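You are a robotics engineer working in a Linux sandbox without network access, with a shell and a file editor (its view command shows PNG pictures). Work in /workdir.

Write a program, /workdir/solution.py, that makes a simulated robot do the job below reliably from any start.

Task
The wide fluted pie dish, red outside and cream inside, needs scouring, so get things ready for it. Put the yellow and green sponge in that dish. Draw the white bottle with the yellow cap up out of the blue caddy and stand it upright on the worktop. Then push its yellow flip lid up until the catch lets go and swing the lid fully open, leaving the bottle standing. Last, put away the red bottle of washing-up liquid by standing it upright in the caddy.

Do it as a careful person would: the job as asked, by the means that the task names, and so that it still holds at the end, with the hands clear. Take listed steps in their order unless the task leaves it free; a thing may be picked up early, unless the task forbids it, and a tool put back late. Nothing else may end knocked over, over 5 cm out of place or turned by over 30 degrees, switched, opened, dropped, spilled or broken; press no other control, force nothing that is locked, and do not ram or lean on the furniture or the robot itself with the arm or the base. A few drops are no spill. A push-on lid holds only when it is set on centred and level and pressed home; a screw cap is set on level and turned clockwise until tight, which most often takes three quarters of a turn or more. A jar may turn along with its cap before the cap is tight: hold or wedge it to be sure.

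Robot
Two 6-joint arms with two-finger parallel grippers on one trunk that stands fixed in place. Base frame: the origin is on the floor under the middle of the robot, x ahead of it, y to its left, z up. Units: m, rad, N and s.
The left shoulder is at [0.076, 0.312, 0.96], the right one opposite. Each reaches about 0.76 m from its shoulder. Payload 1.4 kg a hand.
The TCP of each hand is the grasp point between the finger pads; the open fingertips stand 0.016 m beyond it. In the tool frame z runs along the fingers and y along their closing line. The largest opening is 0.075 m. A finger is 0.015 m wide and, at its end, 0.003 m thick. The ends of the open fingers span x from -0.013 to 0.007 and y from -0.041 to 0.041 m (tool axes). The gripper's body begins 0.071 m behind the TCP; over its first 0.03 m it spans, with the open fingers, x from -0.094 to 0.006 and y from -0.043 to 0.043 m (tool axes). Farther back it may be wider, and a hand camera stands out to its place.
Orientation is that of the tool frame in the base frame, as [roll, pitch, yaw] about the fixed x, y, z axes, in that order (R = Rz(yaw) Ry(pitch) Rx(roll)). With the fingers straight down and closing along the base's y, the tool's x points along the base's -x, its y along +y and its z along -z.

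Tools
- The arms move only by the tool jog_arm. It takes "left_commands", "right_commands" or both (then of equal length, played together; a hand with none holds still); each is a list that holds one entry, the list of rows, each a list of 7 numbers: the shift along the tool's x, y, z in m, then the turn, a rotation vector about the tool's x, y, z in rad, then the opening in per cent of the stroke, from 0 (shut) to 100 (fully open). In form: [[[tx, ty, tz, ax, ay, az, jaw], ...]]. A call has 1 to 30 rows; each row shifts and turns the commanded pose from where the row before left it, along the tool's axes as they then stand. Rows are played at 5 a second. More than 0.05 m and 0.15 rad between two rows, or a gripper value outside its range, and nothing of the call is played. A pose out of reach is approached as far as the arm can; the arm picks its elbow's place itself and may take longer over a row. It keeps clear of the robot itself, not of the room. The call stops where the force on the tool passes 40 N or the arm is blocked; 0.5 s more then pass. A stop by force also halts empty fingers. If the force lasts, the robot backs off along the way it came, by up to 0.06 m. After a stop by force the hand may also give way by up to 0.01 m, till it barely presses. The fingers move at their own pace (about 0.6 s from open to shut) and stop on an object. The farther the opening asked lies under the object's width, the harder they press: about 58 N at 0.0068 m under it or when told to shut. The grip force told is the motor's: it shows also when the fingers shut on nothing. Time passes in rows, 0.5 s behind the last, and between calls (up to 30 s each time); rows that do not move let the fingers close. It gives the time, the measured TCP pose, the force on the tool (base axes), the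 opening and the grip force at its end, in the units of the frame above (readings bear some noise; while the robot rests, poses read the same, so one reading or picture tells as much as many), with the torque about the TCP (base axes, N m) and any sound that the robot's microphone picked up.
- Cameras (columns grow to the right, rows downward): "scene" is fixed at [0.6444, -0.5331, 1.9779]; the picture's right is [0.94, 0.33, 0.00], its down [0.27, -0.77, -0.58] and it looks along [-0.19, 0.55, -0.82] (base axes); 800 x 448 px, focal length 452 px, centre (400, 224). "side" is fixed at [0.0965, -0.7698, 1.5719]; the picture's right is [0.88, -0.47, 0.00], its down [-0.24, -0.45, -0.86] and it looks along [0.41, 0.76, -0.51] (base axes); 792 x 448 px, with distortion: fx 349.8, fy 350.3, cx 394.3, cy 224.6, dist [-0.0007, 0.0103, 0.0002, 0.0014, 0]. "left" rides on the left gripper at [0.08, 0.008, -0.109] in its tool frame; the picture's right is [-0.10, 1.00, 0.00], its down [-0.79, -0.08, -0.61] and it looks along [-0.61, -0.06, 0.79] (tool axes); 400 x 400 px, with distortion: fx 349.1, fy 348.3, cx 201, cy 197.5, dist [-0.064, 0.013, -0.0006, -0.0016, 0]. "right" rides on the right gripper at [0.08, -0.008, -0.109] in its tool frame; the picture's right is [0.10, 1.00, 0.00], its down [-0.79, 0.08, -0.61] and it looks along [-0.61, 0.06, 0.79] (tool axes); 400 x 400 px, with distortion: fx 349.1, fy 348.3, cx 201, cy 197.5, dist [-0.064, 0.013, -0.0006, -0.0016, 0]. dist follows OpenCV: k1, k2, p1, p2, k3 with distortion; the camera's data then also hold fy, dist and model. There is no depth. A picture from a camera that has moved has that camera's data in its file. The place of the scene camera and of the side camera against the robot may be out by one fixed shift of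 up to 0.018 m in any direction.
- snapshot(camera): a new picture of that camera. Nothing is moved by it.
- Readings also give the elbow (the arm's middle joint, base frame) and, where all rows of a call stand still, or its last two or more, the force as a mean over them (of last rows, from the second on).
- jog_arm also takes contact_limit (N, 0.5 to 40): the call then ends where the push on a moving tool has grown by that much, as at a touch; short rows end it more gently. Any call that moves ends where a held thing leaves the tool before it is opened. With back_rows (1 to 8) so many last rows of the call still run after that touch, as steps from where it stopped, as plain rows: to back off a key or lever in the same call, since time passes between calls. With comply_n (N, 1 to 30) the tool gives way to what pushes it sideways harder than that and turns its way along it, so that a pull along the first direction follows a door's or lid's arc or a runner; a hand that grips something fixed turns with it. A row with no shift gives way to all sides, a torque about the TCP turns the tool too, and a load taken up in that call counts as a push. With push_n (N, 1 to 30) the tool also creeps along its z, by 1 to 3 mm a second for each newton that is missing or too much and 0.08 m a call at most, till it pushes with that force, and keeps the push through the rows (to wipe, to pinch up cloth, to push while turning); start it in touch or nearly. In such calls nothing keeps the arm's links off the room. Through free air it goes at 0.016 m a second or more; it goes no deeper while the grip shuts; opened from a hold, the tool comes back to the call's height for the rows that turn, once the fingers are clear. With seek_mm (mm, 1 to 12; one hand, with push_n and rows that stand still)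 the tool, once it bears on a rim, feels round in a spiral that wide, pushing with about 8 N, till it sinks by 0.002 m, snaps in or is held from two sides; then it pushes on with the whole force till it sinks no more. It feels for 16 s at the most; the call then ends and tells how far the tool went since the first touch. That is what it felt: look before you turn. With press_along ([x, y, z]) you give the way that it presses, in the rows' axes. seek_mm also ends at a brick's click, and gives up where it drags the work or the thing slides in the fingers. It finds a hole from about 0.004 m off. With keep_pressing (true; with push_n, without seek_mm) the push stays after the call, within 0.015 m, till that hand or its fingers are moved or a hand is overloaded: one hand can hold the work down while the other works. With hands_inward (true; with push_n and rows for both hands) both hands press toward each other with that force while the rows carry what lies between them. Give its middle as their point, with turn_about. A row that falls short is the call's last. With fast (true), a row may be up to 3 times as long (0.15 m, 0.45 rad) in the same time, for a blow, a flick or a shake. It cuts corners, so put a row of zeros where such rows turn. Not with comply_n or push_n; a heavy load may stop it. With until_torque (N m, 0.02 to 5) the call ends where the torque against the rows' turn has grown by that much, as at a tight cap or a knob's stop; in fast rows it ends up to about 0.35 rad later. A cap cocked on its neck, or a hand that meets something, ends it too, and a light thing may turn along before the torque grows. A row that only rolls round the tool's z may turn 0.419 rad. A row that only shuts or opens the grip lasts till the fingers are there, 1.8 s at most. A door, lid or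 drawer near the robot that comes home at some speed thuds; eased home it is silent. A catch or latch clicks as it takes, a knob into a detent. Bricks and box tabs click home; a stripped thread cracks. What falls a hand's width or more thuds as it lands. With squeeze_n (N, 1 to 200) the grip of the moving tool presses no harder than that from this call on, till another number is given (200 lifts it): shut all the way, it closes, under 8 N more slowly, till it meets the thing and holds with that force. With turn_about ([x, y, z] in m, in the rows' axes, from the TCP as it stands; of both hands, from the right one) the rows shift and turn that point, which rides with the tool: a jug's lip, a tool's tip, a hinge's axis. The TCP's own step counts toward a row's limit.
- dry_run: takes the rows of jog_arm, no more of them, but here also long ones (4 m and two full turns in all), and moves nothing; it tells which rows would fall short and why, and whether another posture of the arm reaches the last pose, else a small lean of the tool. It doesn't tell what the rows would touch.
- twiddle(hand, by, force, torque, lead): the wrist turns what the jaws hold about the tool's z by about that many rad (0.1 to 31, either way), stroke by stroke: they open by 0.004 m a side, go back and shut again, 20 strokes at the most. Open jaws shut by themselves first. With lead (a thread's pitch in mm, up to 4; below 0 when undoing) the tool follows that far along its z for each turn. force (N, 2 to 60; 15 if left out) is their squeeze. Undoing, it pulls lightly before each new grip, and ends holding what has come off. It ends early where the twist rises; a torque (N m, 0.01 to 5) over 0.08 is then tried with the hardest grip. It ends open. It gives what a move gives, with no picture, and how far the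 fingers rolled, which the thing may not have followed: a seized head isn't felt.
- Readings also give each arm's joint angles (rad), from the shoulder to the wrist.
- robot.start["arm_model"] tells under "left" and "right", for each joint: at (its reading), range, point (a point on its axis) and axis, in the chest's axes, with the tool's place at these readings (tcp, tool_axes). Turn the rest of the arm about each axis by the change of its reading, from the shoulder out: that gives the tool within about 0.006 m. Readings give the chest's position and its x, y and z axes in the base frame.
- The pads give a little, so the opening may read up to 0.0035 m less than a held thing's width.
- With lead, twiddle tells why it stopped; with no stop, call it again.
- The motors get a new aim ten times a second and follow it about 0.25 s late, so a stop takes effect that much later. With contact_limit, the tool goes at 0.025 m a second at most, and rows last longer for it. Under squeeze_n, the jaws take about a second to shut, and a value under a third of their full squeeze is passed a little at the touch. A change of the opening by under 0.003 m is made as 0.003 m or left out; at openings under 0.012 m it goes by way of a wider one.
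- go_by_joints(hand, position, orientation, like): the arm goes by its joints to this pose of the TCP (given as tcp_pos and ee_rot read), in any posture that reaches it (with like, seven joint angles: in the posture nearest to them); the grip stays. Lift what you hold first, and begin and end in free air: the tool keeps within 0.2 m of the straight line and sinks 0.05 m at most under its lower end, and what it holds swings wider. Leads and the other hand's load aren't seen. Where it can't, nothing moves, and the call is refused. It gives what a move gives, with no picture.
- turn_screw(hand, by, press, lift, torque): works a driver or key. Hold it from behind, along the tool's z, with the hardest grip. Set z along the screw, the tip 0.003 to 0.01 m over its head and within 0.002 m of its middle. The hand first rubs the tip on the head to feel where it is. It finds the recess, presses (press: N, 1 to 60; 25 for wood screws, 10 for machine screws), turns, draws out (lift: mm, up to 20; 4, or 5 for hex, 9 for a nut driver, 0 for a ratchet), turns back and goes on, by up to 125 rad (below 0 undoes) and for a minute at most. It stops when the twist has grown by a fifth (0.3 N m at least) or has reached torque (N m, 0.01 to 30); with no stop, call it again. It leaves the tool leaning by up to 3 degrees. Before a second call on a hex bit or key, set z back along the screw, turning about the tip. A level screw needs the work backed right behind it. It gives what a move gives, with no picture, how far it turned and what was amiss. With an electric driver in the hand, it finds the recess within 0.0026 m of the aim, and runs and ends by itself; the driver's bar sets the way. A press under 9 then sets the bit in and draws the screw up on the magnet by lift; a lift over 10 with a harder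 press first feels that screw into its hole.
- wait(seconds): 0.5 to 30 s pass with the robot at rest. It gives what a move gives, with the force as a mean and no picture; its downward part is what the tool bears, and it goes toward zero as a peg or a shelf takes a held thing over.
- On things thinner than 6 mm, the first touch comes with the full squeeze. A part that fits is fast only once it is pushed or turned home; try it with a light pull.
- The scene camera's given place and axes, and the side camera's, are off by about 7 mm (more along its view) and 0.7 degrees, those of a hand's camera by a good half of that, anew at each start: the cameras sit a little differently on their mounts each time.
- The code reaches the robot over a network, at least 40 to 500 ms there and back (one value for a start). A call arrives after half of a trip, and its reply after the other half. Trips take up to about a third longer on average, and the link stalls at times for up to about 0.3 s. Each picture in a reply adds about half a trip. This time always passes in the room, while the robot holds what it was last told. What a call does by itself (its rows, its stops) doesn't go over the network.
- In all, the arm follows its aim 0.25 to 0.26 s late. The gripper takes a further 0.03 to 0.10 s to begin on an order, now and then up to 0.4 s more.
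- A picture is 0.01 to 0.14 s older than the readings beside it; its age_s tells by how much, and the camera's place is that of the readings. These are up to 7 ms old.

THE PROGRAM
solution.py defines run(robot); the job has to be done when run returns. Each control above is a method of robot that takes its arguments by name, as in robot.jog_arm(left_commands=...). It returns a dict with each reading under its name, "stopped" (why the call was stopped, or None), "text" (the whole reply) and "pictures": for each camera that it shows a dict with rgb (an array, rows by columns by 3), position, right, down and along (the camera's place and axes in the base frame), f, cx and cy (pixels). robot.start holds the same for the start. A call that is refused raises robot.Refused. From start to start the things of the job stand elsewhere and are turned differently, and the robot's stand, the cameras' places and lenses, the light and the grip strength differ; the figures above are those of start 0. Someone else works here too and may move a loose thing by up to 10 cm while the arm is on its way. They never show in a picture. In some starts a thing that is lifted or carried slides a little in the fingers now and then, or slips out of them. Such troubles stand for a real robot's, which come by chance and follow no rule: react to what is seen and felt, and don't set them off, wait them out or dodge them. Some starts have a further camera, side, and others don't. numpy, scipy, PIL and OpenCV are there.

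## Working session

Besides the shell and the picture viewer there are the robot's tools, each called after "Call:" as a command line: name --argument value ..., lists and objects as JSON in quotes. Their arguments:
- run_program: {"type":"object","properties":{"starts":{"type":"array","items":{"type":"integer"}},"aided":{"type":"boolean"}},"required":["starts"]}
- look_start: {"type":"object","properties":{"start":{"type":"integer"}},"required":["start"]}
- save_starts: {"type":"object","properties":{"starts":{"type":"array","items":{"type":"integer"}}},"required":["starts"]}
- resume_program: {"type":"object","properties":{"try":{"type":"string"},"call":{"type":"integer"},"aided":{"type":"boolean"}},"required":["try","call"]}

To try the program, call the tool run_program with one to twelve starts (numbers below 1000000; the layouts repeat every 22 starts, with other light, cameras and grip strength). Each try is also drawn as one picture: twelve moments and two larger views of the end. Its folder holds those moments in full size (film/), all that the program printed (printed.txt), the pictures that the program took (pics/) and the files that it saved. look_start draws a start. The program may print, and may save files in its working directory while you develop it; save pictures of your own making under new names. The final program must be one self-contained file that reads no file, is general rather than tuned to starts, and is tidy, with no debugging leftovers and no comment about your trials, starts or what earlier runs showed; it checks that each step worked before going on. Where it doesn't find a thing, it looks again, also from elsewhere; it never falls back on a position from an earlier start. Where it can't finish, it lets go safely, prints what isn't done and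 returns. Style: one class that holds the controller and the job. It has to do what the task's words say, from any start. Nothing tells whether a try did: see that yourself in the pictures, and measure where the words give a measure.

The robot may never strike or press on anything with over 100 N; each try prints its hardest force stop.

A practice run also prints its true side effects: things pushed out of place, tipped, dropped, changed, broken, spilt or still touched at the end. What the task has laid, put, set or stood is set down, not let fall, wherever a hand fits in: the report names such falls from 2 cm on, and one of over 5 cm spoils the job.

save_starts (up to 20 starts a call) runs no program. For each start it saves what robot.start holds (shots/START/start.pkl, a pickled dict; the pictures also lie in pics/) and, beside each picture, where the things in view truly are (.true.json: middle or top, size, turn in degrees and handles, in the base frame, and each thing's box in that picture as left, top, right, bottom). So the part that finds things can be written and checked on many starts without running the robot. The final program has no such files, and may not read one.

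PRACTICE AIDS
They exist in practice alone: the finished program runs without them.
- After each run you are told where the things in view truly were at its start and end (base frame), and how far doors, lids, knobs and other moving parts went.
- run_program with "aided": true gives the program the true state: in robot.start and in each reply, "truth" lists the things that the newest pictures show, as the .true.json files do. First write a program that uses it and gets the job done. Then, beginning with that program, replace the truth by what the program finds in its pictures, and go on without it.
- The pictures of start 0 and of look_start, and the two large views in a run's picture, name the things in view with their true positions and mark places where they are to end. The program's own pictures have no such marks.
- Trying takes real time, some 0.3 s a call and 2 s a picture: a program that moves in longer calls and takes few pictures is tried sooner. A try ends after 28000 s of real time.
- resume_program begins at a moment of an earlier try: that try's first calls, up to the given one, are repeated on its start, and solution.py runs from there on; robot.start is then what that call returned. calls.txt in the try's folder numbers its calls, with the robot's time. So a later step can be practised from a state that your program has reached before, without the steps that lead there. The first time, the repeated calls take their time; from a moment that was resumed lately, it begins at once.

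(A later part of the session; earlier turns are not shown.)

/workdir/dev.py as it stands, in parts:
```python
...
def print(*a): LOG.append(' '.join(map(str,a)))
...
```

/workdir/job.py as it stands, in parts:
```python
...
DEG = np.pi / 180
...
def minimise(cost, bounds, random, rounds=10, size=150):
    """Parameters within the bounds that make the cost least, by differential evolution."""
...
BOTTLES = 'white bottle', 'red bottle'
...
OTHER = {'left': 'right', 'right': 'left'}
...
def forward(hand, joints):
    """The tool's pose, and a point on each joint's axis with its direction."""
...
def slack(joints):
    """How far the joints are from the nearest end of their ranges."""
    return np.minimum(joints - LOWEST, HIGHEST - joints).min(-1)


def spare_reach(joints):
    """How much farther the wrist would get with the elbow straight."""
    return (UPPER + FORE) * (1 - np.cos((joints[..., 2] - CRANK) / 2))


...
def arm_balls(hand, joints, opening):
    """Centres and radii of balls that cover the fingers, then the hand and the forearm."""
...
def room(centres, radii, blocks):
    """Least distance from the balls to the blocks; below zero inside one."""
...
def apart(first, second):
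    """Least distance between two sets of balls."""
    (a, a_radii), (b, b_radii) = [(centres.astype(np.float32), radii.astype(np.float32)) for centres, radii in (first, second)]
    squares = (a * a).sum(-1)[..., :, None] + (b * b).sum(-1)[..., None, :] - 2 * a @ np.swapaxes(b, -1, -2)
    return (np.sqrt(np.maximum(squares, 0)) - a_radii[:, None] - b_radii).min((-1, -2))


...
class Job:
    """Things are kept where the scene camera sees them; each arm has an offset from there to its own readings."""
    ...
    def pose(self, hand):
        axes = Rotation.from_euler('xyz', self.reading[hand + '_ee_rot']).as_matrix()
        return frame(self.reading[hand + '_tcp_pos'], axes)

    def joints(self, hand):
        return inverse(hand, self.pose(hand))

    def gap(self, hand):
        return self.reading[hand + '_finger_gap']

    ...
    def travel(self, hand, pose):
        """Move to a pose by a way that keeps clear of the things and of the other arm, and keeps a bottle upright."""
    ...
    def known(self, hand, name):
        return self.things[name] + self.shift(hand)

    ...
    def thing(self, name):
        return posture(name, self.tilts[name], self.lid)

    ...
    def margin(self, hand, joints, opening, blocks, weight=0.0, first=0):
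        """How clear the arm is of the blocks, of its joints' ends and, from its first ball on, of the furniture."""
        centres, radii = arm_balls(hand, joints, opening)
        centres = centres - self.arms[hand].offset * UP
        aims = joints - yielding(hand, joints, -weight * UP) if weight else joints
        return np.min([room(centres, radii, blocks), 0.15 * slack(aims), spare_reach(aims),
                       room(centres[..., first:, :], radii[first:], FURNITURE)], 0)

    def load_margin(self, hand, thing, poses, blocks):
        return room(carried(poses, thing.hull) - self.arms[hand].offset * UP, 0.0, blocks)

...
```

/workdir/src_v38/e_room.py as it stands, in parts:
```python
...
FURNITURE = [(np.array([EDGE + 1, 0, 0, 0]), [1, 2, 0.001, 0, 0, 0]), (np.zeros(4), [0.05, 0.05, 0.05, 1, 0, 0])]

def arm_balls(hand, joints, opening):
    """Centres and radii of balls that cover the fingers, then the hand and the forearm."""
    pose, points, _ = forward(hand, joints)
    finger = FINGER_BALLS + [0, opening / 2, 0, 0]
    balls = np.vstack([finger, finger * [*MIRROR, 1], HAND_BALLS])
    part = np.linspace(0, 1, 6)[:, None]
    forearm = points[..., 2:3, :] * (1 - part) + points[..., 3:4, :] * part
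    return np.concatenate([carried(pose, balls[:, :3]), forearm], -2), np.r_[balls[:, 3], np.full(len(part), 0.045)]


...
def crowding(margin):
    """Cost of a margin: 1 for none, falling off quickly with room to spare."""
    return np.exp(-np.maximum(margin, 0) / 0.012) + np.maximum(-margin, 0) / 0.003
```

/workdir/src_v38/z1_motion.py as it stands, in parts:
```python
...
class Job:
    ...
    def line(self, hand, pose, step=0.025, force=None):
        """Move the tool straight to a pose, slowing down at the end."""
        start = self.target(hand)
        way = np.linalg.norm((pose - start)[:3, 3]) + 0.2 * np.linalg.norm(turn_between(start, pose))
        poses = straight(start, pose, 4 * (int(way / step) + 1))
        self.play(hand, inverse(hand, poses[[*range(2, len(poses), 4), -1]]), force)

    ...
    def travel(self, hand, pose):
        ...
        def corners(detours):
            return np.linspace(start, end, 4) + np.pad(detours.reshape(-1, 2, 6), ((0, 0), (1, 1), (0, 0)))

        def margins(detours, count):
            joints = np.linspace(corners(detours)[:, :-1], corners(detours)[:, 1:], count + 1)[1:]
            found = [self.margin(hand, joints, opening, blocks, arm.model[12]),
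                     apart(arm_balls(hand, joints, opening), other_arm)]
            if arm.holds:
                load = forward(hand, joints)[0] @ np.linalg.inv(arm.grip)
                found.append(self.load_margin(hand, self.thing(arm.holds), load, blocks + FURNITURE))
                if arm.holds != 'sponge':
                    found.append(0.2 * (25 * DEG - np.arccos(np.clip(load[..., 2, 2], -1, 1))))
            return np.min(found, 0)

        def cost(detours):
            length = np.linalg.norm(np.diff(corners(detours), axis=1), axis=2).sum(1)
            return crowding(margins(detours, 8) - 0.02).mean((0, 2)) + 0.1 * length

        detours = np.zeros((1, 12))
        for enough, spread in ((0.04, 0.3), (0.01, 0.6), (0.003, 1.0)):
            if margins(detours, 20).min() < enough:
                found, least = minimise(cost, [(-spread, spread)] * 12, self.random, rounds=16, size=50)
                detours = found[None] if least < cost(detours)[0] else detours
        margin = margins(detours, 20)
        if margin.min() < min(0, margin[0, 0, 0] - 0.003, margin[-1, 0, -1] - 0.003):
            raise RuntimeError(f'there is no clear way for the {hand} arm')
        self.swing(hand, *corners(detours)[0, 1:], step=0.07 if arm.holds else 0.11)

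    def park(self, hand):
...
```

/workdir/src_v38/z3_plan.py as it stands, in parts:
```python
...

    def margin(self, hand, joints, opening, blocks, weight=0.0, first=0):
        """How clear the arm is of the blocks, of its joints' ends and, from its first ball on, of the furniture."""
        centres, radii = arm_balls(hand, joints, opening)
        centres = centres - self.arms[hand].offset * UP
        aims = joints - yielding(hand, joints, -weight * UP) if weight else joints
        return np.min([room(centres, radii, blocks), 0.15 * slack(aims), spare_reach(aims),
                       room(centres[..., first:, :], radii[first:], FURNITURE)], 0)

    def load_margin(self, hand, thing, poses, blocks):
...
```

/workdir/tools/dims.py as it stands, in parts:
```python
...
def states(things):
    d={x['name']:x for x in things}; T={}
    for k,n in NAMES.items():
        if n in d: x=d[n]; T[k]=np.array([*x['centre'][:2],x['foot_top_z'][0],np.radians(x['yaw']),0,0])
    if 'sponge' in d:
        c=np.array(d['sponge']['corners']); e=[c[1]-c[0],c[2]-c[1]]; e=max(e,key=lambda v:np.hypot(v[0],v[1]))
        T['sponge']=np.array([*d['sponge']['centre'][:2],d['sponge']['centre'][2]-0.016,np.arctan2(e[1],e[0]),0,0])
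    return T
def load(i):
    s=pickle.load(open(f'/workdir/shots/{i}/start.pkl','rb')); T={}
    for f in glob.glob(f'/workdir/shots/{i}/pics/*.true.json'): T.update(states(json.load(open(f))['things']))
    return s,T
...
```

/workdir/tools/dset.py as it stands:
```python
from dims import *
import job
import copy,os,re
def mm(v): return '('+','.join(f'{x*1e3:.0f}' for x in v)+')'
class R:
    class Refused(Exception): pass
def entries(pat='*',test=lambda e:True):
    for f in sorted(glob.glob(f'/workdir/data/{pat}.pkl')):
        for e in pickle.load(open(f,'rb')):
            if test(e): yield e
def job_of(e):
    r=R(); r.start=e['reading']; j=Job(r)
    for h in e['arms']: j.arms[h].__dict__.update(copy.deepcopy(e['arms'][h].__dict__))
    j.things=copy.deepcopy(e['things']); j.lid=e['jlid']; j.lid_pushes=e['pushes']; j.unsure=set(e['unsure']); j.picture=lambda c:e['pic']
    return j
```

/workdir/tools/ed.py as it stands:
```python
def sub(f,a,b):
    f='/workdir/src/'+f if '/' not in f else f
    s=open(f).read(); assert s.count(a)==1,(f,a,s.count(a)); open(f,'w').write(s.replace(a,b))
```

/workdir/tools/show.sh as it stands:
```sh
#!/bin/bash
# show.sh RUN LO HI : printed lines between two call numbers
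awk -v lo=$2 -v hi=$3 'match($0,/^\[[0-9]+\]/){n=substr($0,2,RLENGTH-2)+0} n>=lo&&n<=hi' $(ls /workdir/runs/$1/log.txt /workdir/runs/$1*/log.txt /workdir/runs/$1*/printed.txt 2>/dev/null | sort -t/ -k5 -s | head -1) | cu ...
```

View /workdir/view/p.png

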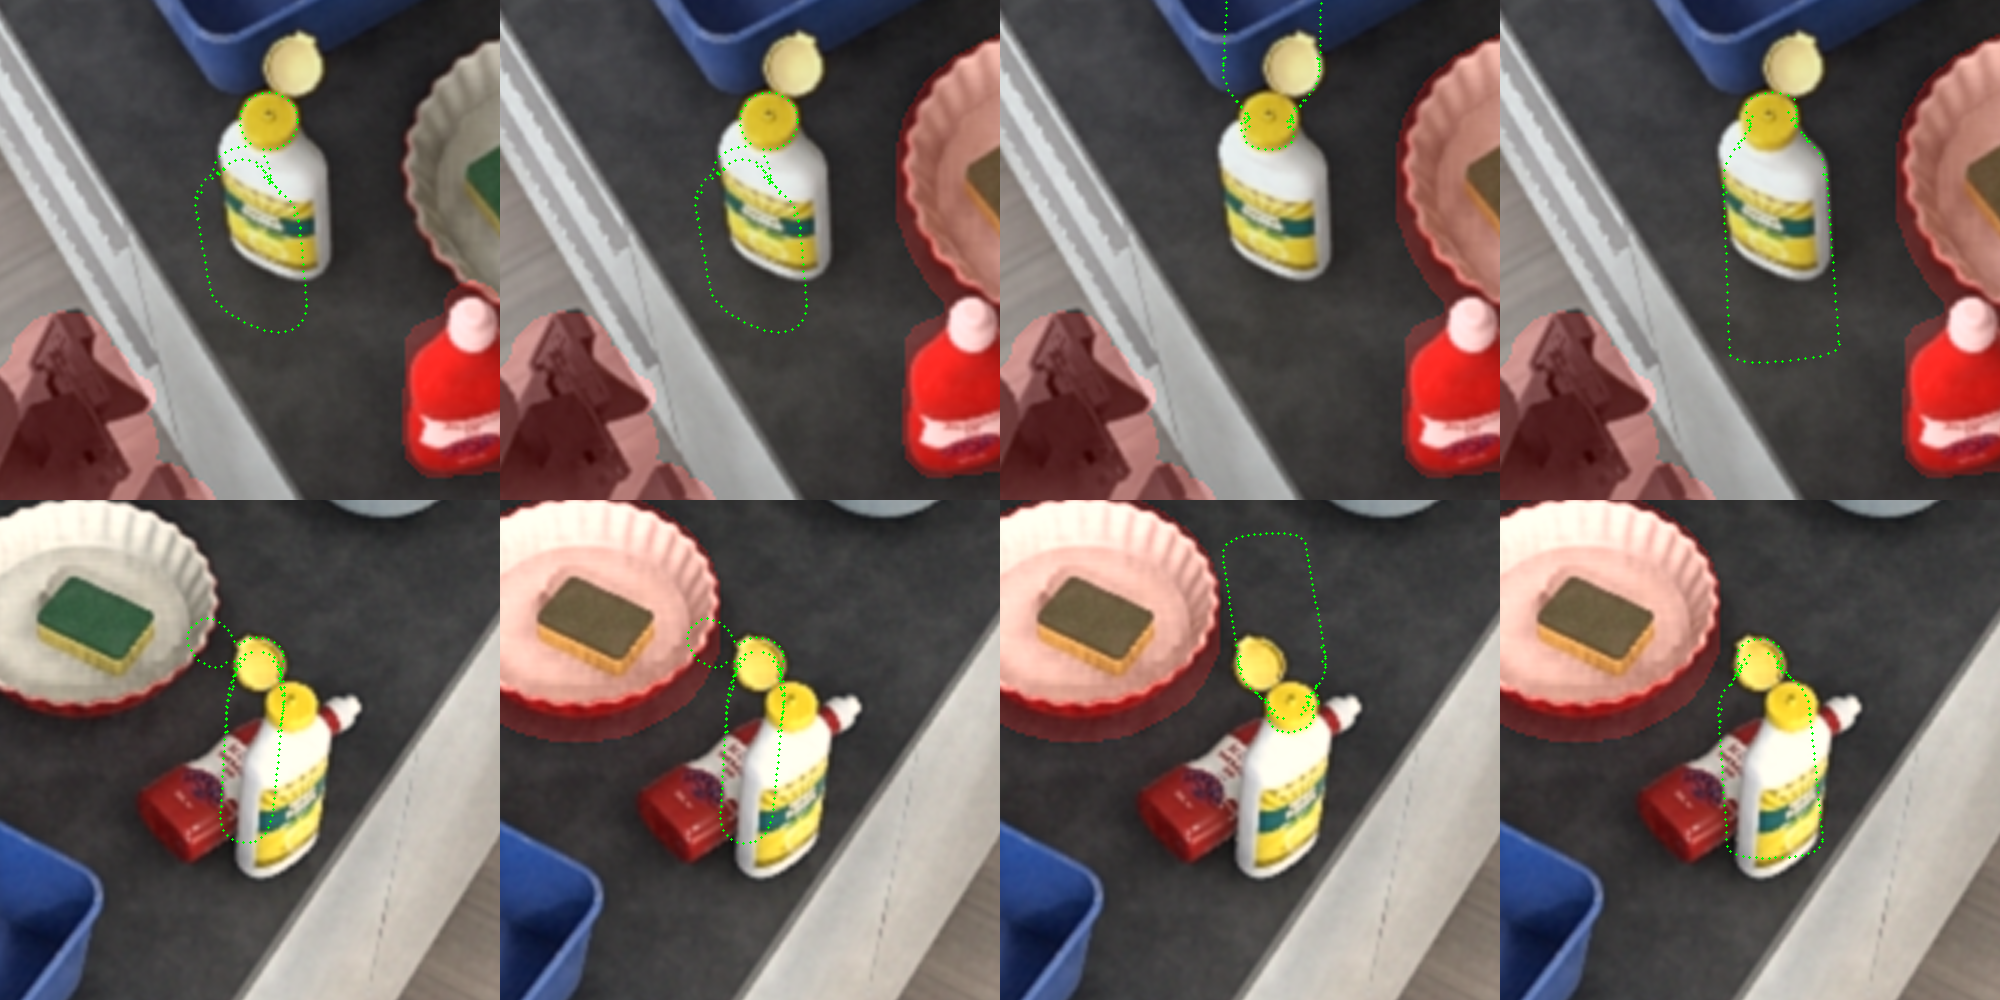

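```bash
cd /workdir; cat > tools/slips.py <<'EOF'
import pickle,glob,os,numpy as np
for d in sorted(glob.glob('/workdir/runs/0*')):
    if not os.path.exists(d+'/log.pkl'): continue
    L=pickle.load(open(d+'/log.pkl','rb')); T={}; prev=None
    for i,(n,r) in enumerate(L):
        t=r.get('truth'); t=(t['things'] if isinstance(t,dict) else t) or []
        old=dict(T)
        for x in t: T[x['name']]=x
        if r.get('stopped') and 'left the tool' in r['stopped']:
            h='left' if 'left hand' in r['stopped'] else 'right'
            p=np.array(r[h+'_tcp_pos']); nm=min([k for k in T if k in('sponge','cream cleaner','washing-up liquid')],key=lambda k:np.linalg.norm(np.array(old.get(k,T[k])['centre'])[:2]-p[:2]),default=None)
            later=dict(T)
            for _,r2 in L[i+1:i+5]:
                t2=r2.get('truth'); t2=(t2['things'] if isinstance(t2,dict) else t2) or []
                for x in t2: later[x['name']]=x
            pr=[q for _,q in L[:i] if h+'_tcp_pos' in q][-1]
            print(os.path.basename(d),n,h,nm,'tcp',pr[h+'_tcp_pos'],'->',p,*( [old[nm]['centre'],later[nm]['centre'],later[nm].get('tilt')] if nm in old else []))
EOF
python3 tools/slips.py
```

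```text
Traceback (most recent call last):
  File "/workdir/tools/slips.py", line 5, in <module>
    for i,(n,r) in enumerate(L):
          ^^^^^
ValueError: too many values to unpack (expected 2)
```

```bash
cd /workdir; sed -i "s/    for i,(n,r) in enumerate(L):/    if not L or len(L[0])!=2: continue\n    for i,(n,r) in enumerate(L):/" tools/slips.py; python3 tools/slips.py; ls runs | wc -l; grep -l "has left the" runs/*/printed.txt
```

```text
021_start14 19 right washing-up liquid tcp [0.4037, -0.2874, 1.1332] -> [ 0.4072 -0.2888  1.1941] [0.395, -0.286, 1.054] [0.399, -0.291, 1.035] 0
021_start14 72 left cream cleaner tcp [0.5437, 0.095, 1.1285] -> [0.5372 0.0971 1.2279] [0.542, 0.095, 1.03] [0.537, 0.104, 1.03] 0
021_start14 136 left washing-up liquid tcp [0.5575, -0.1116, 1.1473] -> [ 0.5545 -0.1081  1.234 ] [0.554, -0.108, 1.053] [0.464, -0.218, 0.948] 90
022_start6 44 left cream cleaner tcp [0.5484, 0.1042, 1.1131] -> [0.5551 0.103  1.1947] [0.541, 0.103, 1.03] [0.531, 0.109, 1.03] 0
033_start14 59 left cream cleaner tcp [0.5433, 0.0978, 1.1263] -> [0.5458 0.099  1.21  ] [0.543, 0.096, 1.03] [0.547, 0.098, 1.03] 0
033_start18 57 left cream cleaner tcp [0.5444, 0.2029, 1.161] -> [0.5491 0.2023 1.1955] [0.543, 0.204, 1.031] [0.542, 0.204, 1.03] 0
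033_start18 73 left cream cleaner tcp [0.5455, 0.2029, 1.1243] -> [0.5486 0.2008 1.1975] [0.542, 0.204, 1.03] [0.535, 0.204, 1.03] 0
033_start18 89 left cream cleaner tcp [0.5364, 0.2032, 1.1214] -> [0.5433 0.2018 1.1926] [0.535, 0.204, 1.03] [0.538, 0.204, 1.03] 0
035_start28 38 left cream cleaner tcp [0.551, 0.105, 1.11] -> [0.5507 0.1054 1.2   ] [0.542, 0.103, 1.03] [0.542, 0.103, 1.03] 0
035_start28 57 left cream cleaner tcp [0.5465, 0.1051, 1.128] -> [0.5523 0.1036 1.2639] [0.536, 0.106, 1.044] [0.539, 0.108, 1.03] 0
035_start29 128 right washing-up liquid tcp [0.553, -0.2581, 1.1404] -> [ 0.5605 -0.2587  1.1671] [0.546, -0.261, 1.044] [0.549, -0.261, 1.035] 0
035_start30 38 right washing-up liquid tcp [0.4363, -0.2233, 1.1196] -> [ 0.4394 -0.222   1.1728] [0.426, -0.23, 1.036] [0.418, -0.228, 1.035] 0
035_start30 57 right washing-up liquid tcp [0.4376, -0.2166, 1.1236] -> [ 0.4427 -0.217   1.185 ] [0.418, -0.227, 1.036] [0.41, -0.229, 1.035] 0
038_start41 21 right washing-up liquid tcp [0.4763, -0.1763, 1.1805] -> [ 0.4743 -0.1765  1.1937] [0.467, -0.179, 1.036] [0.468, -0.176, 1.035] 0
85
```

```bash
cd /workdir; tools/show.sh 038_start43 9 50 210 | grep -v TRUE; echo; tools/show.sh 038_start49 8 70 210 | grep -v TRUE
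```

```text
[9] survey 0 unsure [] w(0.559,0.097,0.923,-90)(18,3) r(0.471,-0.259,0.923,-122)(11,-5) c(0.610,0.200,0.923,-90)(10,16) d(0.676,-0.318,0.923,-90)(23,5) s(0.416,-0.052,0.923,-87)(6,4)
Next: put the sponge in the dish
  plan (('sponge', 'right', 'dish'),) [ 0.505  1.173 -0.092  0.011  0.004 -0.013  0.414  0.013  0.293] margin 26 cost 1.42
[10] 36.1 R pick_up>close_in>travel>swing p=(396,-95,1024) hp=81,67 e=(-3,2,2) 0.4d aim=(-1,3,-4) w=0.0 gap=74.9
[11] survey 0 unsure [] w(0.559,0.097,0.927,-90)(18,3) r(0.471,-0.259,0.923,-122)(11,-5) c(0.610,0.200,0.923,-90)(10,16) d(0.676,-0.318,0.923,-90)(23,5) s(0.416,-0.052,0.923,-87)(6,4)
[12] sight R sponge (0.407,-0.056,0.914,-90) reach 0.06 lean [-1.4  1.8] sup 0.50  offset (-9,-5,-9) vs true (-3,-0,-9) -3
[13] 40.6 R pick_up>close_in>line p=(404,-81,979) hp=82,67 e=(-0,3,2) 0.3d aim=(-2,0,-8) w=0.0 gap=74.9
[14] sight R sponge (0.408,-0.055,0.915,-90) reach 0.025 lean [-1.4  2.7] sup 0.77  offset (-8,-3,-8) vs true (-2,1,-8) -3
[15] 43.2 R pick_up>close_in>line p=(406,-66,935) hp=84,67 e=(-2,-0,-2) 0.1d aim=(-1,2,-5) w=0.0 gap=74.9
[16] 49.2 R jaws (0, 10) gap=67.9 force=8.7 e=(-5,-1,-3)
Trouble: the right hand has missed the sponge
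[18] 51.4 R jaws (0.075,) gap=74.6 force=0.0 e=(-1,-0,0)
[19] 53.6 R recover>let_go>line p=(401,-102,1020) hp=85,67 e=(0,-1,3) 0.4d aim=(1,-1,6) w=0.0 gap=74.6
[20] 59.4 R recover>let_go>park>travel>swing p=(280,-301,1180) hp=-0,30 e=(-0,-1,-0) 0.4d aim=(-3,-2,-3) w=0.0 gap=74.6
[22] 61.3 L jaws (0.075,) gap=74.9 force=0.1 e=(-0,0,-0)
[23] 62.3 L recover>let_go>park>travel>swing p=(282,300,1176) hp=0,31 e=(2,0,-3) 0.8d aim=(0,1,-5) w=0.0 gap=74.9
[24] survey 6 unsure [] w(0.559,0.097,0.927,-90)(18,3) r(0.471,-0.259,0.923,-122)(11,-5) c(0.610,0.200,0.923,-90)(10,16) d(0.676,-0.318,0.923,-90)(23,5) s(0.410,-0.052,0.923,-88)(6,4)
Next: put the sponge in the dish
  plan (('sponge', 'right', 'dish'),) [ 0.678  1.131 -0.088  0.011  0.004 -0.013  0.405  0.013  0.317] margin 27 cost 1.38
[25] 70.6 R pick_up>close_in>travel>swing p=(394,-105,1021) hp=83,64 e=(-2,2,-2) 0.5d aim=(1,1,0) w=0.0 gap=74.6
[26] survey 0 unsure [] w(0.559,0.097,0.927,-90)(18,3) r(0.471,-0.259,0.923,-122)(11,-5) c(0.610,0.200,0.923,-90)(10,16) d(0.676,-0.318,0.923,-90)(23,5) s(0.410,-0.052,0.923,-88)(6,4)
[27] sight R sponge (0.401,-0.055,0.914,-91) reach 0.06 lean [-1.5  2.7] sup 0.60  offset (-9,-3,-9) vs true (-3,1,-9) -2
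[28] 76.7 R pick_up>close_in>line p=(398,-87,975) hp=84,65 e=(-0,-2,-2) 0.3d aim=(1,1,-4) w=0.0 gap=74.6
[29] sight R sponge (0.403,-0.055,0.916,-91) reach 0.025 lean [-1.4  2.9] sup 0.83  offset (-8,-3,-7) vs true (-1,1,-7) -3
[30] 79.2 R pick_up>close_in>line p=(403,-67,937) hp=85,65 e=(0,-0,-0) 0.3d aim=(-1,1,-4) w=0.0 gap=74.6
[31] 81.6 R jaws (0, 10) gap=55.9 force=10.8 e=(-4,-1,-2)
Trouble: the right hand has missed the sponge
[33] 83.7 R jaws (0.075,) gap=74.9 force=0.0 e=(-1,-0,0)
[34] 86.1 R recover>let_go>line p=(399,-107,1018) hp=86,65 e=(3,-1,1) 0.5d aim=(-2,-0,8) w=0.0 gap=74.9
[35] 91.7 R recover>let_go>park>travel>swing p=(277,-301,1181) hp=-0,29 e=(-3,-1,1) 0.7d aim=(-1,-1,-4) w=0.0 gap=74.9
[37] 93.7 L jaws (0.075,) gap=74.9 force=0.0 e=(-0,0,0)
[38] 94.7 L recover>let_go>park>travel>swing p=(277,301,1184) hp=-0,29 e=(-3,1,4) 0.8d aim=(-2,-0,2) w=0.0 gap=74.9
[39] survey 7 unsure [] w(0.559,0.097,0.927,-90)(18,3) r(0.471,-0.259,0.923,-122)(11,-5) c(0.610,0.200,0.923,-90)(10,16) d(0.676,-0.318,0.923,-90)(23,5) s(0.403,-0.052,0.923,-89)(7,4)
Next: put the sponge in the dish
  plan (('sponge', 'right', 'dish'),) [ 1.49   1.096 -0.072  0.014  0.004 -0.011  0.356  0.015  0.306] margin 26 cost 1.26
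[40] 103.2 R pick_up>close_in>travel>swing p=(390,-112,1021) hp=84,63 e=(-0,0,0) 0.6d aim=(-2,3,-2) w=0.0 gap=74.9
[41] survey 0 unsure [] w(0.559,0.097,0.927,-90)(18,3) r(0.471,-0.259,0.923,-122)(11,-5) c(0.610,0.200,0.923,-90)(10,16) d(0.676,-0.318,0.923,-90)(23,5) s(0.403,-0.052,0.923,-89)(7,4)
[42] sight R sponge (0.393,-0.054,0.914,-91) reach 0.06 lean [-1.3  3.1] sup 0.59  offset (-10,-2,-9) vs true (-3,2,-9) -2
[43] 109.1 R pick_up>close_in>line p=(394,-89,976) hp=86,63 e=(2,-1,0) 0.7d aim=(-2,2,-4) w=0.0 gap=74.9
[44] sight R sponge (0.395,-0.054,0.916,-91) reach 0.025 lean [-1.3  3.1] sup 0.76  offset (-8,-2,-7) vs true (-1,2,-7) -2
[45] 111.7 R pick_up>close_in>line p=(393,-66,939) hp=88,62 e=(-2,2,2) 0.4d aim=(-0,0,-6) w=0.0 gap=74.9
[46] 114.5 R jaws (0, 10) gap=48.9 force=6.7 e=(-1,2,1)
[47] 116.6 R pick_up>line p=(393,-69,960) hp=88,63 e=(-2,-1,-3) 1.0d aim=(1,-1,6) w=0.0 gap=48.6
[48] 118.0 R pick_up>line p=(394,-68,980) hp=87,63 e=(-0,0,-2) 0.3d aim=(1,-2,7) w=0.0 gap=46.0
[49] survey 0 unsure ['sponge'] w(0.559,0.097,0.927,-90)(18,3) r(0.471,-0.259,0.923,-122)(11,-5) c(0.610,0.200,0.923,-90)(10,16) d(0.676,-0.318,0.923,-90)(23,5) s(0.404,-0.052,0.923,-91)(11,4)
  replan (('sponge', 'right', 'dish'),) [ 1.202  1.908  0.     0.001  0.003 -0.01   0.367  0.013  0.253] margin 25 cost 1.01
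[50] 125.2 R set_down>travel>swing p=(625,-329,1024) hp=18,42 e=(-1,3,0) 0.4d aim=(2,-3,-2) w=0.0 gap=46.0

[8] 26.8 R register>park>travel>swing p=(277,-300,1178) hp=0,30 e=(-3,0,-1) 0.4d aim=(1,0,-3) w=0.0 gap=75.0
[9] survey 0 unsure ['sponge'] w(0.539,0.134,0.923,-90)(-2,-0) r(0.423,-0.274,0.923,-186)(-6,15) c(0.596,0.224,0.923,-90)(-4,-0) d(0.676,-0.283,0.923,-90)(-8,14)
[9] look_for sponge
[10] 36.8 R take_stock>look_for>travel>swing p=(297,-190,1120) hp=25,60 e=(1,-0,0) 0.4d aim=(-0,2,0) w=0.0 gap=75.0
[12] 70.1 R take_stock>look_for>park>travel>swing p=(280,-300,1180) hp=-0,30 e=(0,0,0) 0.2d aim=(-1,-0,-4) w=0.0 gap=75.0
[12] found (0.416,-0.049,0.921,-15) 0 true (0.414,-0.078,0.923,163)
Next: put the sponge in the dish
  plan (('red bottle', 'right', 'worktop'), ('sponge', 'right', 'dish')) [-0.022  0.111  0.     0.     0.584 -0.069  0.     0.     0.568 -0.603  0.825  0.012  0.019 -0.    -0.008  0.124  0.022  0.012] margin 23
[13] 97.0 R pick_up>close_in>travel>swing p=(338,-281,1141) hp=-1,6 e=(-0,1,1) 0.3d aim=(1,1,-2) w=0.0 gap=75.0
[14] survey 0 unsure [] w(0.539,0.134,0.927,-90)(-2,-0) r(0.423,-0.274,0.923,-186)(-6,15) c(0.596,0.224,0.923,-90)(-4,-0) d(0.676,-0.283,0.923,-90)(-8,14) s(0.416,-0.049,0.923,-15)(2,29)
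[15] sight R red bottle (0.422,-0.286,0.937,-184) reach 0.06 lean [ 0.8 -3.4] sup 0.58  offset (-1,-11,14) vs true (-7,3,14) 4
[16] 101.6 R pick_up>close_in>line p=(380,-286,1136) hp=-1,7 e=(1,-1,-2) 0.3d aim=(2,1,7) w=0.0 gap=75.0
[17] sight R red bottle (0.424,-0.288,0.936,-183) reach 0.025 lean [ 0.6 -2.9] sup 0.49  offset (1,-14,13) vs true (-5,1,13) 5
[18] 105.3 R pick_up>close_in>line p=(426,-289,1133) hp=-1,6 e=(1,-0,2) 0.5d aim=(2,1,5) w=0.0 gap=75.0
[19] 107.0 R jaws (0, 200) gap=29.8 force=55.9 e=(1,-1,3)
[20] 107.9 R pick_up>line p=(427,-289,1159) hp=-1,6 e=(2,-0,2) 0.5d aim=(1,0,49) w=5.0 gap=29.8
[21] 108.8 R pick_up>line p=(425,-288,1174) hp=-1,7 e=(-0,0,-2) 0.6d aim=(1,-0,51) w=4.8 gap=29.8
  follow off 2 offset (3,-13,13)
[22] survey 2 unsure ['red bottle'] w(0.539,0.134,0.927,-90)(-2,-0) r(0.419,-0.274,0.923,177)(-6,14) c(0.596,0.224,0.923,-90)(-4,-0) d(0.676,-0.283,0.923,-90)(-8,14) s(0.416,-0.049,0.923,-15)(2,29)
  replan (('red bottle', 'right', 'worktop'), ('sponge', 'right', 'dish')) [-1.795 -0.099  0.     0.     0.586 -0.067  0.     0.     0.431 -1.68   0.821  0.011  0.019  0.    -0.008  0.117  0.016  0.012] margin 
[25] 115.2 R set_down>travel>swing p=(589,-76,1169) hp=25,7 e=(-1,3,-7) 0.9d aim=(-1,-1,72) w=4.8 gap=29.8
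  follow off 2 offset (4,-13,13)
[26] survey 2 unsure ['red bottle'] w(0.539,0.134,0.927,-90)(-2,-0) r(0.581,-0.065,0.923,-157)(-10,11) c(0.596,0.224,0.923,-90)(-4,-0) d(0.676,-0.283,0.923,-90)(-8,14) s(0.416,-0.049,0.923,-15)(2,29)
[27] 116.9 R set_down>settle p=(590,-78,1175) hp=25,7 e=(-0,2,-1) 0.2d aim=(-3,-3,73) w=4.9 gap=29.8
[28] 117.8 R set_down>line p=(591,-78,1154) hp=25,7 e=(1,1,-8) 0.8d aim=(-3,-3,69) w=4.9 gap=29.8
[29] 118.7 R set_down>line p=(592,-79,1139) hp=25,6 e=(2,1,0) 0.4d aim=(-3,-2,61) w=4.9 gap=29.8
[30] 120.5 R set_down>lower>line p=(595,-77,1136) hp=24,2 e=(5,2,20) 4.1d aim=(-3,-2,14) w=4.9 gap=29.8
[31] 122.3 R set_down>lower>line p=(591,-79,1136) hp=25,6 e=(1,1,-1) 0.3d aim=(-1,-1,9) w=4.9 gap=29.8
[32] 123.8 R jaws (0.075,) gap=75.0 force=0.1 e=(1,0,2)
[33] 126.2 R set_down>let_go>line p=(509,-116,1143) hp=24,6 e=(1,1,-3) 0.5d aim=(-2,-2,-0) w=0.0 gap=75.0
[34] sight R red bottle (0.588,-0.078,0.940,-158) reach 0.025 lean [ 2.2 -3.2] sup 0.64  offset (2,-12,17) vs true (-6,-0,17) 4
[35] 130.9 R set_down>let_go>park>travel>swing p=(276,-300,1184) hp=0,29 e=(-4,0,4) 0.8d aim=(0,-1,1) w=0.0 gap=75.0
[36] survey 1 unsure [] w(0.539,0.134,0.927,-90)(-2,-0) r(0.586,-0.067,0.923,-181)(-8,11) c(0.596,0.224,0.923,-90)(-4,-0) d(0.676,-0.283,0.923,-90)(-8,14) s(0.416,-0.049,0.923,-15)(2,29)
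Next: put the sponge in the dish
  plan (('sponge', 'right', 'dish'),) [-1.547  0.836  0.013  0.018 -0.    -0.008  0.142  0.016 -0.011] margin 23 cost 0.97
[37] 136.2 R pick_up>close_in>travel>swing p=(340,-38,1033) hp=-14,48 e=(1,1,3) 0.4d aim=(-0,-1,-1) w=0.0 gap=75.0
[38] survey 0 unsure [] w(0.539,0.134,0.927,-90)(-2,-0) r(0.586,-0.067,0.923,-181)(-8,11) c(0.596,0.224,0.923,-90)(-4,-0) d(0.676,-0.283,0.923,-90)(-8,14) s(0.416,-0.049,0.923,-15)(2,29)
[39] sight R sponge (0.417,-0.067,0.922,-17) reach 0.06 lean [3.7 0.5] sup 0.66  offset (0,-19,-1) vs true (3,11,-1) -0
[40] 141.3 R pick_up>close_in>line p=(370,-54,974) hp=-13,48 e=(1,1,-2) 0.4d aim=(0,-1,1) w=0.0 gap=75.0
[41] sight R sponge (0.418,-0.073,0.925,-17) reach 0.025 lean [ 4.2 -0.5] sup 0.87  offset (2,-24,2) vs true (4,5,2) -0
  [42] MOVED sponge (18,-18,17) None
[42] 143.9 R pick_up>close_in>line p=(400,-67,948) hp=-11,47 e=(-0,0,3) 0.5d aim=(1,-1,-6) w=0.0 gap=75.0
[43] 148.8 R jaws (0, 10) gap=26.2 force=6.5 e=(0,0,0)
Trouble: the right hand has missed the sponge
[45] 151.2 R jaws (0.075,) gap=75.0 force=0.1 e=(0,0,0)
[46] 153.7 R recover>let_go>line p=(341,-55,1015) hp=-10,47 e=(-0,1,3) 0.5d aim=(-1,0,6) w=0.0 gap=75.0
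[47] 156.6 R recover>let_go>park>travel>swing p=(277,-302,1181) hp=0,30 e=(-3,-2,1) 0.3d aim=(-0,2,-4) w=0.0 gap=75.0
[49] 158.7 L jaws (0.075,) gap=75.0 force=0.0 e=(0,-0,-0)
[50] 159.7 L recover>let_go>park>travel>swing p=(282,298,1175) hp=-0,31 e=(2,-2,-5) 0.7d aim=(3,1,-1) w=0.0 gap=75.0
[51] survey 0 unsure ['sponge'] w(0.539,0.134,0.927,-90)(-2,-0) r(0.586,-0.067,0.923,-181)(-8,11) c(0.596,0.224,0.923,-90)(-4,-0) d(0.676,-0.283,0.923,-90)(-8,14) s(0.416,-0.049,0.923,-17)(-21,38)
[51] look_for sponge
[52] 168.9 L take_stock>look_for>travel>swing p=(231,101,1119) hp=-50,60 e=(4,0,-1) 0.4d aim=(-3,-1,0) w=0.0 gap=75.0
[54] 200.3 L take_stock>look_for>park>travel>swing p=(278,301,1185) hp=0,29 e=(-2,1,5) 1.1d aim=(-1,-0,-4) w=0.0 gap=75.0
[54] found (0.426,-0.116,0.941,-27) 90 true (0.437,-0.087,0.940,156)
Next: put the sponge in the dish
  plan (('sponge', 'right', 'dish'),) [-0.294  0.797  0.008  0.016  0.    -0.013  0.135  0.005  0.026] margin 27 cost 0.67
[55] 204.8 R pick_up>close_in>travel>swing p=(353,-102,1023) hp=-26,46 e=(-1,2,-3) 0.3d aim=(-1,-3,-3) w=0.0 gap=75.0
[56] survey 0 unsure [] w(0.539,0.134,0.927,-90)(-2,-0) r(0.586,-0.067,0.923,-181)(-8,11) c(0.596,0.224,0.923,-90)(-4,-0) d(0.676,-0.283,0.923,-90)(-8,14) s(0.426,-0.116,0.923,-27)/90(-11,-29)
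[57] sight R sponge (0.441,-0.083,0.924,-24) reach 0.06 lean [ 5.3 -1.6] sup 0.59  offset (15,15,1) vs true (4,4,-16) -0
[58] 209.3 R pick_up>close_in>line p=(394,-65,988) hp=-19,45 e=(-2,2,-0) 0.9d aim=(0,2,-3) w=0.0 gap=75.0
[59] sight R sponge (0.438,-0.086,0.924,-25) reach 0.025 lean [ 5.3 -1.1] sup 0.79  offset (12,13,1) vs true (1,1,-16) -1
[60] 211.6 R pick_up>close_in>line p=(424,-77,959) hp=-18,45 e=(-0,3,2) 0.7d aim=(-0,-1,-6) w=0.0 gap=75.0
[61] 216.0 R jaws (0, 10) gap=26.5 force=6.6 e=(-1,2,0)
[62] 218.2 R pick_up>line p=(423,-78,980) hp=-20,46 e=(-1,1,-2) 0.8d aim=(0,1,6) w=0.0 gap=26.5
[63] 219.7 R pick_up>line p=(423,-79,999) hp=-19,46 e=(-1,1,-3) 0.6d aim=(1,0,8) w=0.0 gap=26.5
[64] survey 0 unsure ['sponge'] w(0.539,0.134,0.927,-90)(-2,-0) r(0.586,-0.067,0.923,-181)(-8,11) c(0.596,0.224,0.923,-90)(-4,-0) d(0.676,-0.283,0.923,-90)(-8,14) s(0.424,-0.098,0.923,-25)/90(-12,-9)
  replan (('sponge', 'right', 'dish'),) [ 1.647  1.18   0.001 -0.    -0.003 -0.011  0.149  0.013 -0.025] margin 25 cost 0.65
[65] 224.8 R set_down>travel>swing p=(644,-265,1039) hp=3,37 e=(-1,1,0) 0.3d aim=(3,-0,-1) w=0.0 gap=26.5
[66] survey 0 unsure ['sponge'] w(0.539,0.134,0.927,-90)(-2,-0) r(0.586,-0.067,0.923,-181)(-8,11) c(0.596,0.224,0.923,-90)(-4,-0) d(0.676,-0.283,0.923,-90)(-8,14) s(0.652,-0.278,0.931,-2)/90(-6,-15)
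[67] 227.1 R set_down>line p=(649,-266,1015) hp=3,37 e=(-1,0,-0) 0.3d aim=(1,-0,-7) w=0.0 gap=26.5
[68] 228.8 R set_down>line p=(655,-266,981) hp=3,37 e=(-1,1,0) 0.3d aim=(1,-1,-8) w=0.0 gap=26.5
[69] 230.8 R set_down>lower>line p=(662,-265,968) hp=3,35 e=(4,1,14) 1.7d aim=(-4,-1,-21) w=0.0 gap=26.5
[70] 232.4 R set_down>lower>line p=(659,-266,973) hp=3,36 e=(1,1,5) 0.7d aim=(1,-1,6) w=0.0 gap=26.5
```

```bash
cd /workdir; cat > tools/tb.py <<'EOF'
"""tb.py PART NPARTS: redo recorded travels; print clearance to bottles/things inside the path"""
from dset import *
P=[]
for d in sorted(glob.glob('/workdir/runs/03[58]_*')):
    S=pickle.load(open(d+'/states.pkl','rb')); txt=open(d+'/log.txt').read()
    for k,h in re.findall(r'\[(\d+)\] [\d.]+ ([LR]) \S*travel>swing',txt):
        k=int(k); b=max(c for c in S if c<k); hand='left' if h=='L' else 'right'
        if len(S[b]['things'])==5 and not any(S[b]['tilts'].values()): P.append((os.path.basename(d),k,S[b],hand,S[k]['arms'][hand].goal))
out=[]
for run,k,st,hand,end in P[int(sys.argv[1])::int(sys.argv[2])]:
    old=copy.deepcopy(st); r=R(); r.start=old['reading']; j=Job(r); j.__dict__.update(old); arm=j.arms[hand]; res={}
    def swing(hand,*post,step=0.11):
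        c=np.array([arm.goal,*post]); J=np.vstack([np.linspace(a,b,30)[:-1] for a,b in zip(c,c[1:])]+[c[-1:]])
        blocks=j.blocks(hand,j.things,arm.holds); bot=[(j.known(hand,n),b) for n in BOTTLES if n!=arm.holds for b in j.thing(n).blocks]
        balls=arm_balls(hand,J,j.gap(hand)); pose=forward(hand,J)[0]; m=[room(*balls,bot),room(*balls,blocks)]
        if arm.holds:
            load=pose@np.linalg.inv(arm.grip); m=[np.minimum(a,j.load_margin(hand,j.thing(arm.holds),load,b)) for a,b in zip(m,(bot,blocks))]
        way=np.r_[0,np.cumsum(np.linalg.norm(np.diff(pose[:,:3,3],axis=0),axis=1))]; inner=(way>0.05)&(way<way[-1]-0.05)
        oth=OTHER[hand]
        res.update(bot=m[0][inner].min(initial=1),all=m[1][inner].min(initial=1),ends=min(m[0][0],m[0][-1]),way=way[-1],direct=np.linalg.norm((pose[0]-pose[-1])[:3,3]),
                   own=j.margin(hand,J,j.gap(hand),[],arm.model[12])[inner].min(initial=1),other=apart(balls,arm_balls(oth,j.joints(oth),j.gap(oth))).min(),rad=np.linalg.norm(np.diff(c,axis=0),axis=1).sum())
    j.swing=swing; t=time.process_time()
    try: j.travel(hand,forward(hand,end)[0])
    except RuntimeError as e: print(run,k,e); continue
    out.append(dict(res,run=run,k=k,t=time.process_time()-t,holds=arm.holds))
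pickle.dump(out,open(f'/tmp/tb_{sys.argv[3]}_{sys.argv[1]}.pkl','wb'))
EOF
cat > tools/tbc.py <<'EOF'
import pickle,glob,sys,numpy as np
for tag in sys.argv[1:]:
    O=sum([pickle.load(open(f,'rb')) for f in glob.glob(f'/tmp/tb_{tag}_*.pkl')],[])
    for nm,S in(('laden',[o for o in O if o['holds']]),('empty',[o for o in O if not o['holds']])):
        g=lambda k:np.array([o[k] for o in S]); q=lambda k:'/'.join(f'{x*1e3:.0f}' for x in np.percentile(g(k),[0,2,10,30]))
        print(tag,nm,len(S),'bot',q('bot'),'all',q('all'),'own',q('own'),'other',q('other'),f"way {g('way').mean():.2f}/{g('direct').mean():.2f} max {(g('way')-g('direct')).max():.2f} rad {g('rad').mean():.2f} t {g('t').mean():.1f}")
    print('   ',[(o['run'][-7:],o['k'],round(o['bot']*1e3),round(o['ends']*1e3)) for o in sorted(O,key=lambda o:o['bot'])[:8]])
EOF
cd tools; export OMP_NUM_THREADS=1; time (python3 tb.py 0 2 A & python3 tb.py 1 2 A; wait); python3 tbc.py A
```

```text
A laden 92 bot 23/25/30/52 all 12/14/28/40 own 12/13/20/30 other 50/56/82/131 way 0.39/0.27 max 0.54 rad 1.67 t 0.6
A empty 367 bot 36/47/55/66 all 25/43/52/64 own 33/46/59/75 other 33/44/66/247 way 0.29/0.23 max 0.34 rad 1.60 t 0.3
    [('start44', 105, 23, 67), ('start31', 108, 24, 138), ('start34', 127, 26, 121), ('start23', 21, 27, 42), ('start24', 131, 27, 88), ('start42', 105, 28, 100), ('start46', 140, 28, 97), ('start32', 72, 28, 106)]
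real	1m33.342s
user	2m42.428s
sys	0m4.816s
```

```bash
cd /workdir; cat > /tmp/e2.py <<'EOF'
import sys; sys.path.insert(0,'/workdir/tools')
from ed import sub
s=open('/workdir/src/z1_motion.py').read()
a=s.index("        def margins(detours, count):"); b=s.index("        self.swing(hand, *corners(detours)")
s=s[:a]+'''        def margins(detours, count):
            """Along each stretch: the room to the things, to the other arm, and to the limits of the arm and its load."""
            joints = np.linspace(corners(detours)[:, :-1], corners(detours)[:, 1:], count + 1)[1:]
            things, limits = self.clearances(hand, joints, opening, blocks, arm.model[12])
            if arm.holds:
                load = forward(hand, joints)[0] @ np.linalg.inv(arm.grip)
                things = np.minimum(things, self.load_margin(hand, self.thing(arm.holds), load, blocks))
                limits = np.minimum(limits, self.load_margin(hand, self.thing(arm.holds), load, FURNITURE))
                if arm.holds != 'sponge':
                    limits = np.minimum(limits, 0.2 * (25 * DEG - np.arccos(np.clip(load[..., 2, 2], -1, 1))))
            return np.stack([things, apart(arm_balls(hand, joints, opening), other_arm), limits], -1)

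        def cost(detours):
            lengths = np.linalg.norm(np.diff(corners(detours), axis=1), axis=2)
            return (lengths * (crowding(margins(detours, 9) - BERTHS).sum(-1).mean(0) + 0.2)).sum(1)

        detours = np.zeros((1, 12))
        for enough, spread in ((0.025, 0.3), (0.0, 0.6), (-0.02, 1.0)):
            if (margins(detours, 20) - BERTHS).min() < enough:
                found, least = minimise(cost, [(-spread, spread)] * 12, self.random, rounds=24, size=50)
                detours = found[None] if least < cost(detours)[0] else detours
        margin = margins(detours, 20).min(-1)
        if margin.min() < min(0, margin[0, 0, 0] - 0.003, margin[-1, 0, -1] - 0.003):
            raise RuntimeError(f'there is no clear way for the {hand} arm')
'''+s[b:]
open('/workdir/src/z1_motion.py','w').write(s)
sub('e_room.py','''

def arm_balls''','''
# The berth that a travelling arm should give the things, the other arm, and its own limits.
BERTHS = np.array([0.04, 0.025, 0.012])


def arm_balls''')
sub('z3_plan.py','''    def margin(self, hand, joints, opening, blocks, weight=0.0, first=0):
        """How clear the arm is of the blocks, of its joints' ends and, from its first ball on, of the furniture."""
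''','''    def clearances(self, hand, joints, opening, blocks, weight=0.0, first=0):
        """How clear the arm is of the blocks; and of its joints' ends and, from its first ball on, of the furniture."""
''')
sub('z3_plan.py','''        return np.min([room(centres, radii, blocks), 0.15 * slack(aims), spare_reach(aims),
                       room(centres[..., first:, :], radii[first:], FURNITURE)], 0)
''','''        limits = [0.15 * slack(aims), spare_reach(aims), room(centres[..., first:, :], radii[first:], FURNITURE)]
        return room(centres, radii, blocks), np.min(limits, 0)

    def margin(self, *arm_and_blocks):
        return np.minimum(*self.clearances(*arm_and_blocks))
''')
EOF
python3 /tmp/e2.py; python3 tools/build.py; cd tools; export OMP_NUM_THREADS=1; time (python3 tb.py 0 2 B & python3 tb.py 1 2 B; wait); python3 tbc.py A B
```

```text
A laden 92 bot 23/25/30/52 all 12/14/28/40 own 12/13/20/30 other 50/56/82/131 way 0.39/0.27 max 0.54 rad 1.67 t 0.6
A empty 367 bot 36/47/55/66 all 25/43/52/64 own 33/46/59/75 other 33/44/66/247 way 0.29/0.23 max 0.34 rad 1.60 t 0.3
    [('start44', 105, 23, 67), ('start31', 108, 24, 138), ('start34', 127, 26, 121), ('start23', 21, 27, 42), ('start24', 131, 27, 88), ('start42', 105, 28, 100), ('start46', 140, 28, 97), ('start32', 72, 28, 106)]
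B laden 92 bot 46/47/55/71 all 44/46/52/57 own 13/14/16/25 other 50/52/89/129 way 0.47/0.27 max 0.77 rad 1.74 t 1.9
B empty 367 bot 46/54/65/80 all 45/51/64/78 own 30/42/53/64 other 28/44/66/233 way 0.32/0.23 max 0.46 rad 1.62 t 0.8
    [('start46', 140, 46, 97), ('start32', 112, 46, 35), ('start30', 20, 47, 25), ('start29', 188, 47, 75), ('start44', 91, 48, 53), ('start43', 119, 49, 29), ('start22', 67, 50, 21), ('start24', 131, 51, 88)]
real	4m27.314s
user	7m57.202s
sys	0m10.177s
```

```bash
cd /workdir; cat > /tmp/e3.py <<'EOF'
import sys; sys.path.insert(0,'/workdir/tools')
from ed import sub
sub('z1_motion.py','''                things = np.minimum(things, self.load_margin(hand, self.thing(arm.holds), load, blocks))
                limits = np.minimum(limits, self.load_margin(hand, self.thing(arm.holds), load, FURNITURE))
''','''                things = np.minimum(things, self.load_margin(hand, self.thing(arm.holds), load, blocks + FURNITURE))
''')
sub('z3_plan.py','''"""How clear the arm is of the blocks; and of its joints' ends and, from its first ball on, of the furniture."""''',
'''"""How clear the arm is of the blocks and, from its first ball on, of the furniture; and of its own limits."""''')
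sub('z3_plan.py','''        limits = [0.15 * slack(aims), spare_reach(aims), room(centres[..., first:, :], radii[first:], FURNITURE)]
        return room(centres, radii, blocks), np.min(limits, 0)
''','''        return (np.minimum(room(centres, radii, blocks), room(centres[..., first:, :], radii[first:], FURNITURE)),
                np.minimum(0.15 * slack(aims), spare_reach(aims)))
''')
EOF
python3 /tmp/e3.py; python3 tools/build.py; cd tools; export OMP_NUM_THREADS=1; python3 - <<'EOF'
s=open('tb.py').read()
s=s.replace("res.update(bot=","res.update(path=pose[:,:3,3],things=j.things,bot=")
s=s.replace("out=[]\n","out=[]\nif len(sys.argv)>4: P=[p for p in P if p[2]['arms'][p[3]].holds]\n")
open('tb.py','w').write(s)
EOF
time (python3 tb.py 0 2 C l & python3 tb.py 1 2 C l; wait); python3 - <<'EOF'
import pickle,glob,numpy as np,cv2
O=sum([pickle.load(open(f,'rb')) for f in glob.glob('/tmp/tb_C_*.pkl')],[])
g=lambda k:np.array([o[k] for o in O])
for k in('bot','all','own','other'): print(k,np.percentile(g(k),[0,2,10,30]).round(3))
O.sort(key=lambda o:o['direct']-o['way']); ims=[]
for o in O[:12]+O[20:60:7]:
    im=np.full((420,330,3),255,np.uint8); P=lambda p:(int(165-p[1]*300),int(270-p[0]*300)); Q=lambda p:(int(165-p[1]*300),int(415-(p[2]-0.923)*220))
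    cv2.line(im,P([0.36,-1]),P([0.36,1]),(0,0,0),1)
    for n,s in o['things'].items(): cv2.circle(im,P(s),{'d':36,'c':40}.get(n[0],10),{'r':(0,0,255),'w':(0,200,200),'c':(255,0,0)}.get(n[0],(0,150,0)),1)
    for F in(P,Q): cv2.polylines(im,[np.array([F(p) for p in o['path']])],False,(0,0,0),1); cv2.circle(im,F(o['path'][0]),3,(0,0,0),-1)
    cv2.putText(im,f"{o['run'][-7:]} {o['k']} {o['holds'][:5]} {o['way']:.2f}",(5,12),0,0.45,(0,0,0)); ims.append(im)
cv2.imwrite('/workdir/view/p.png',np.vstack([np.hstack(ims[i:i+6]) for i in(0,6,12)]))
EOF
```

```text
bot [0.046 0.049 0.055 0.068]
all [0.043 0.048 0.052 0.057]
own [0.013 0.014 0.016 0.026]
other [0.045 0.052 0.089 0.13 ]
real	1m44.713s
user	3m5.469s
sys	0m3.850s
```

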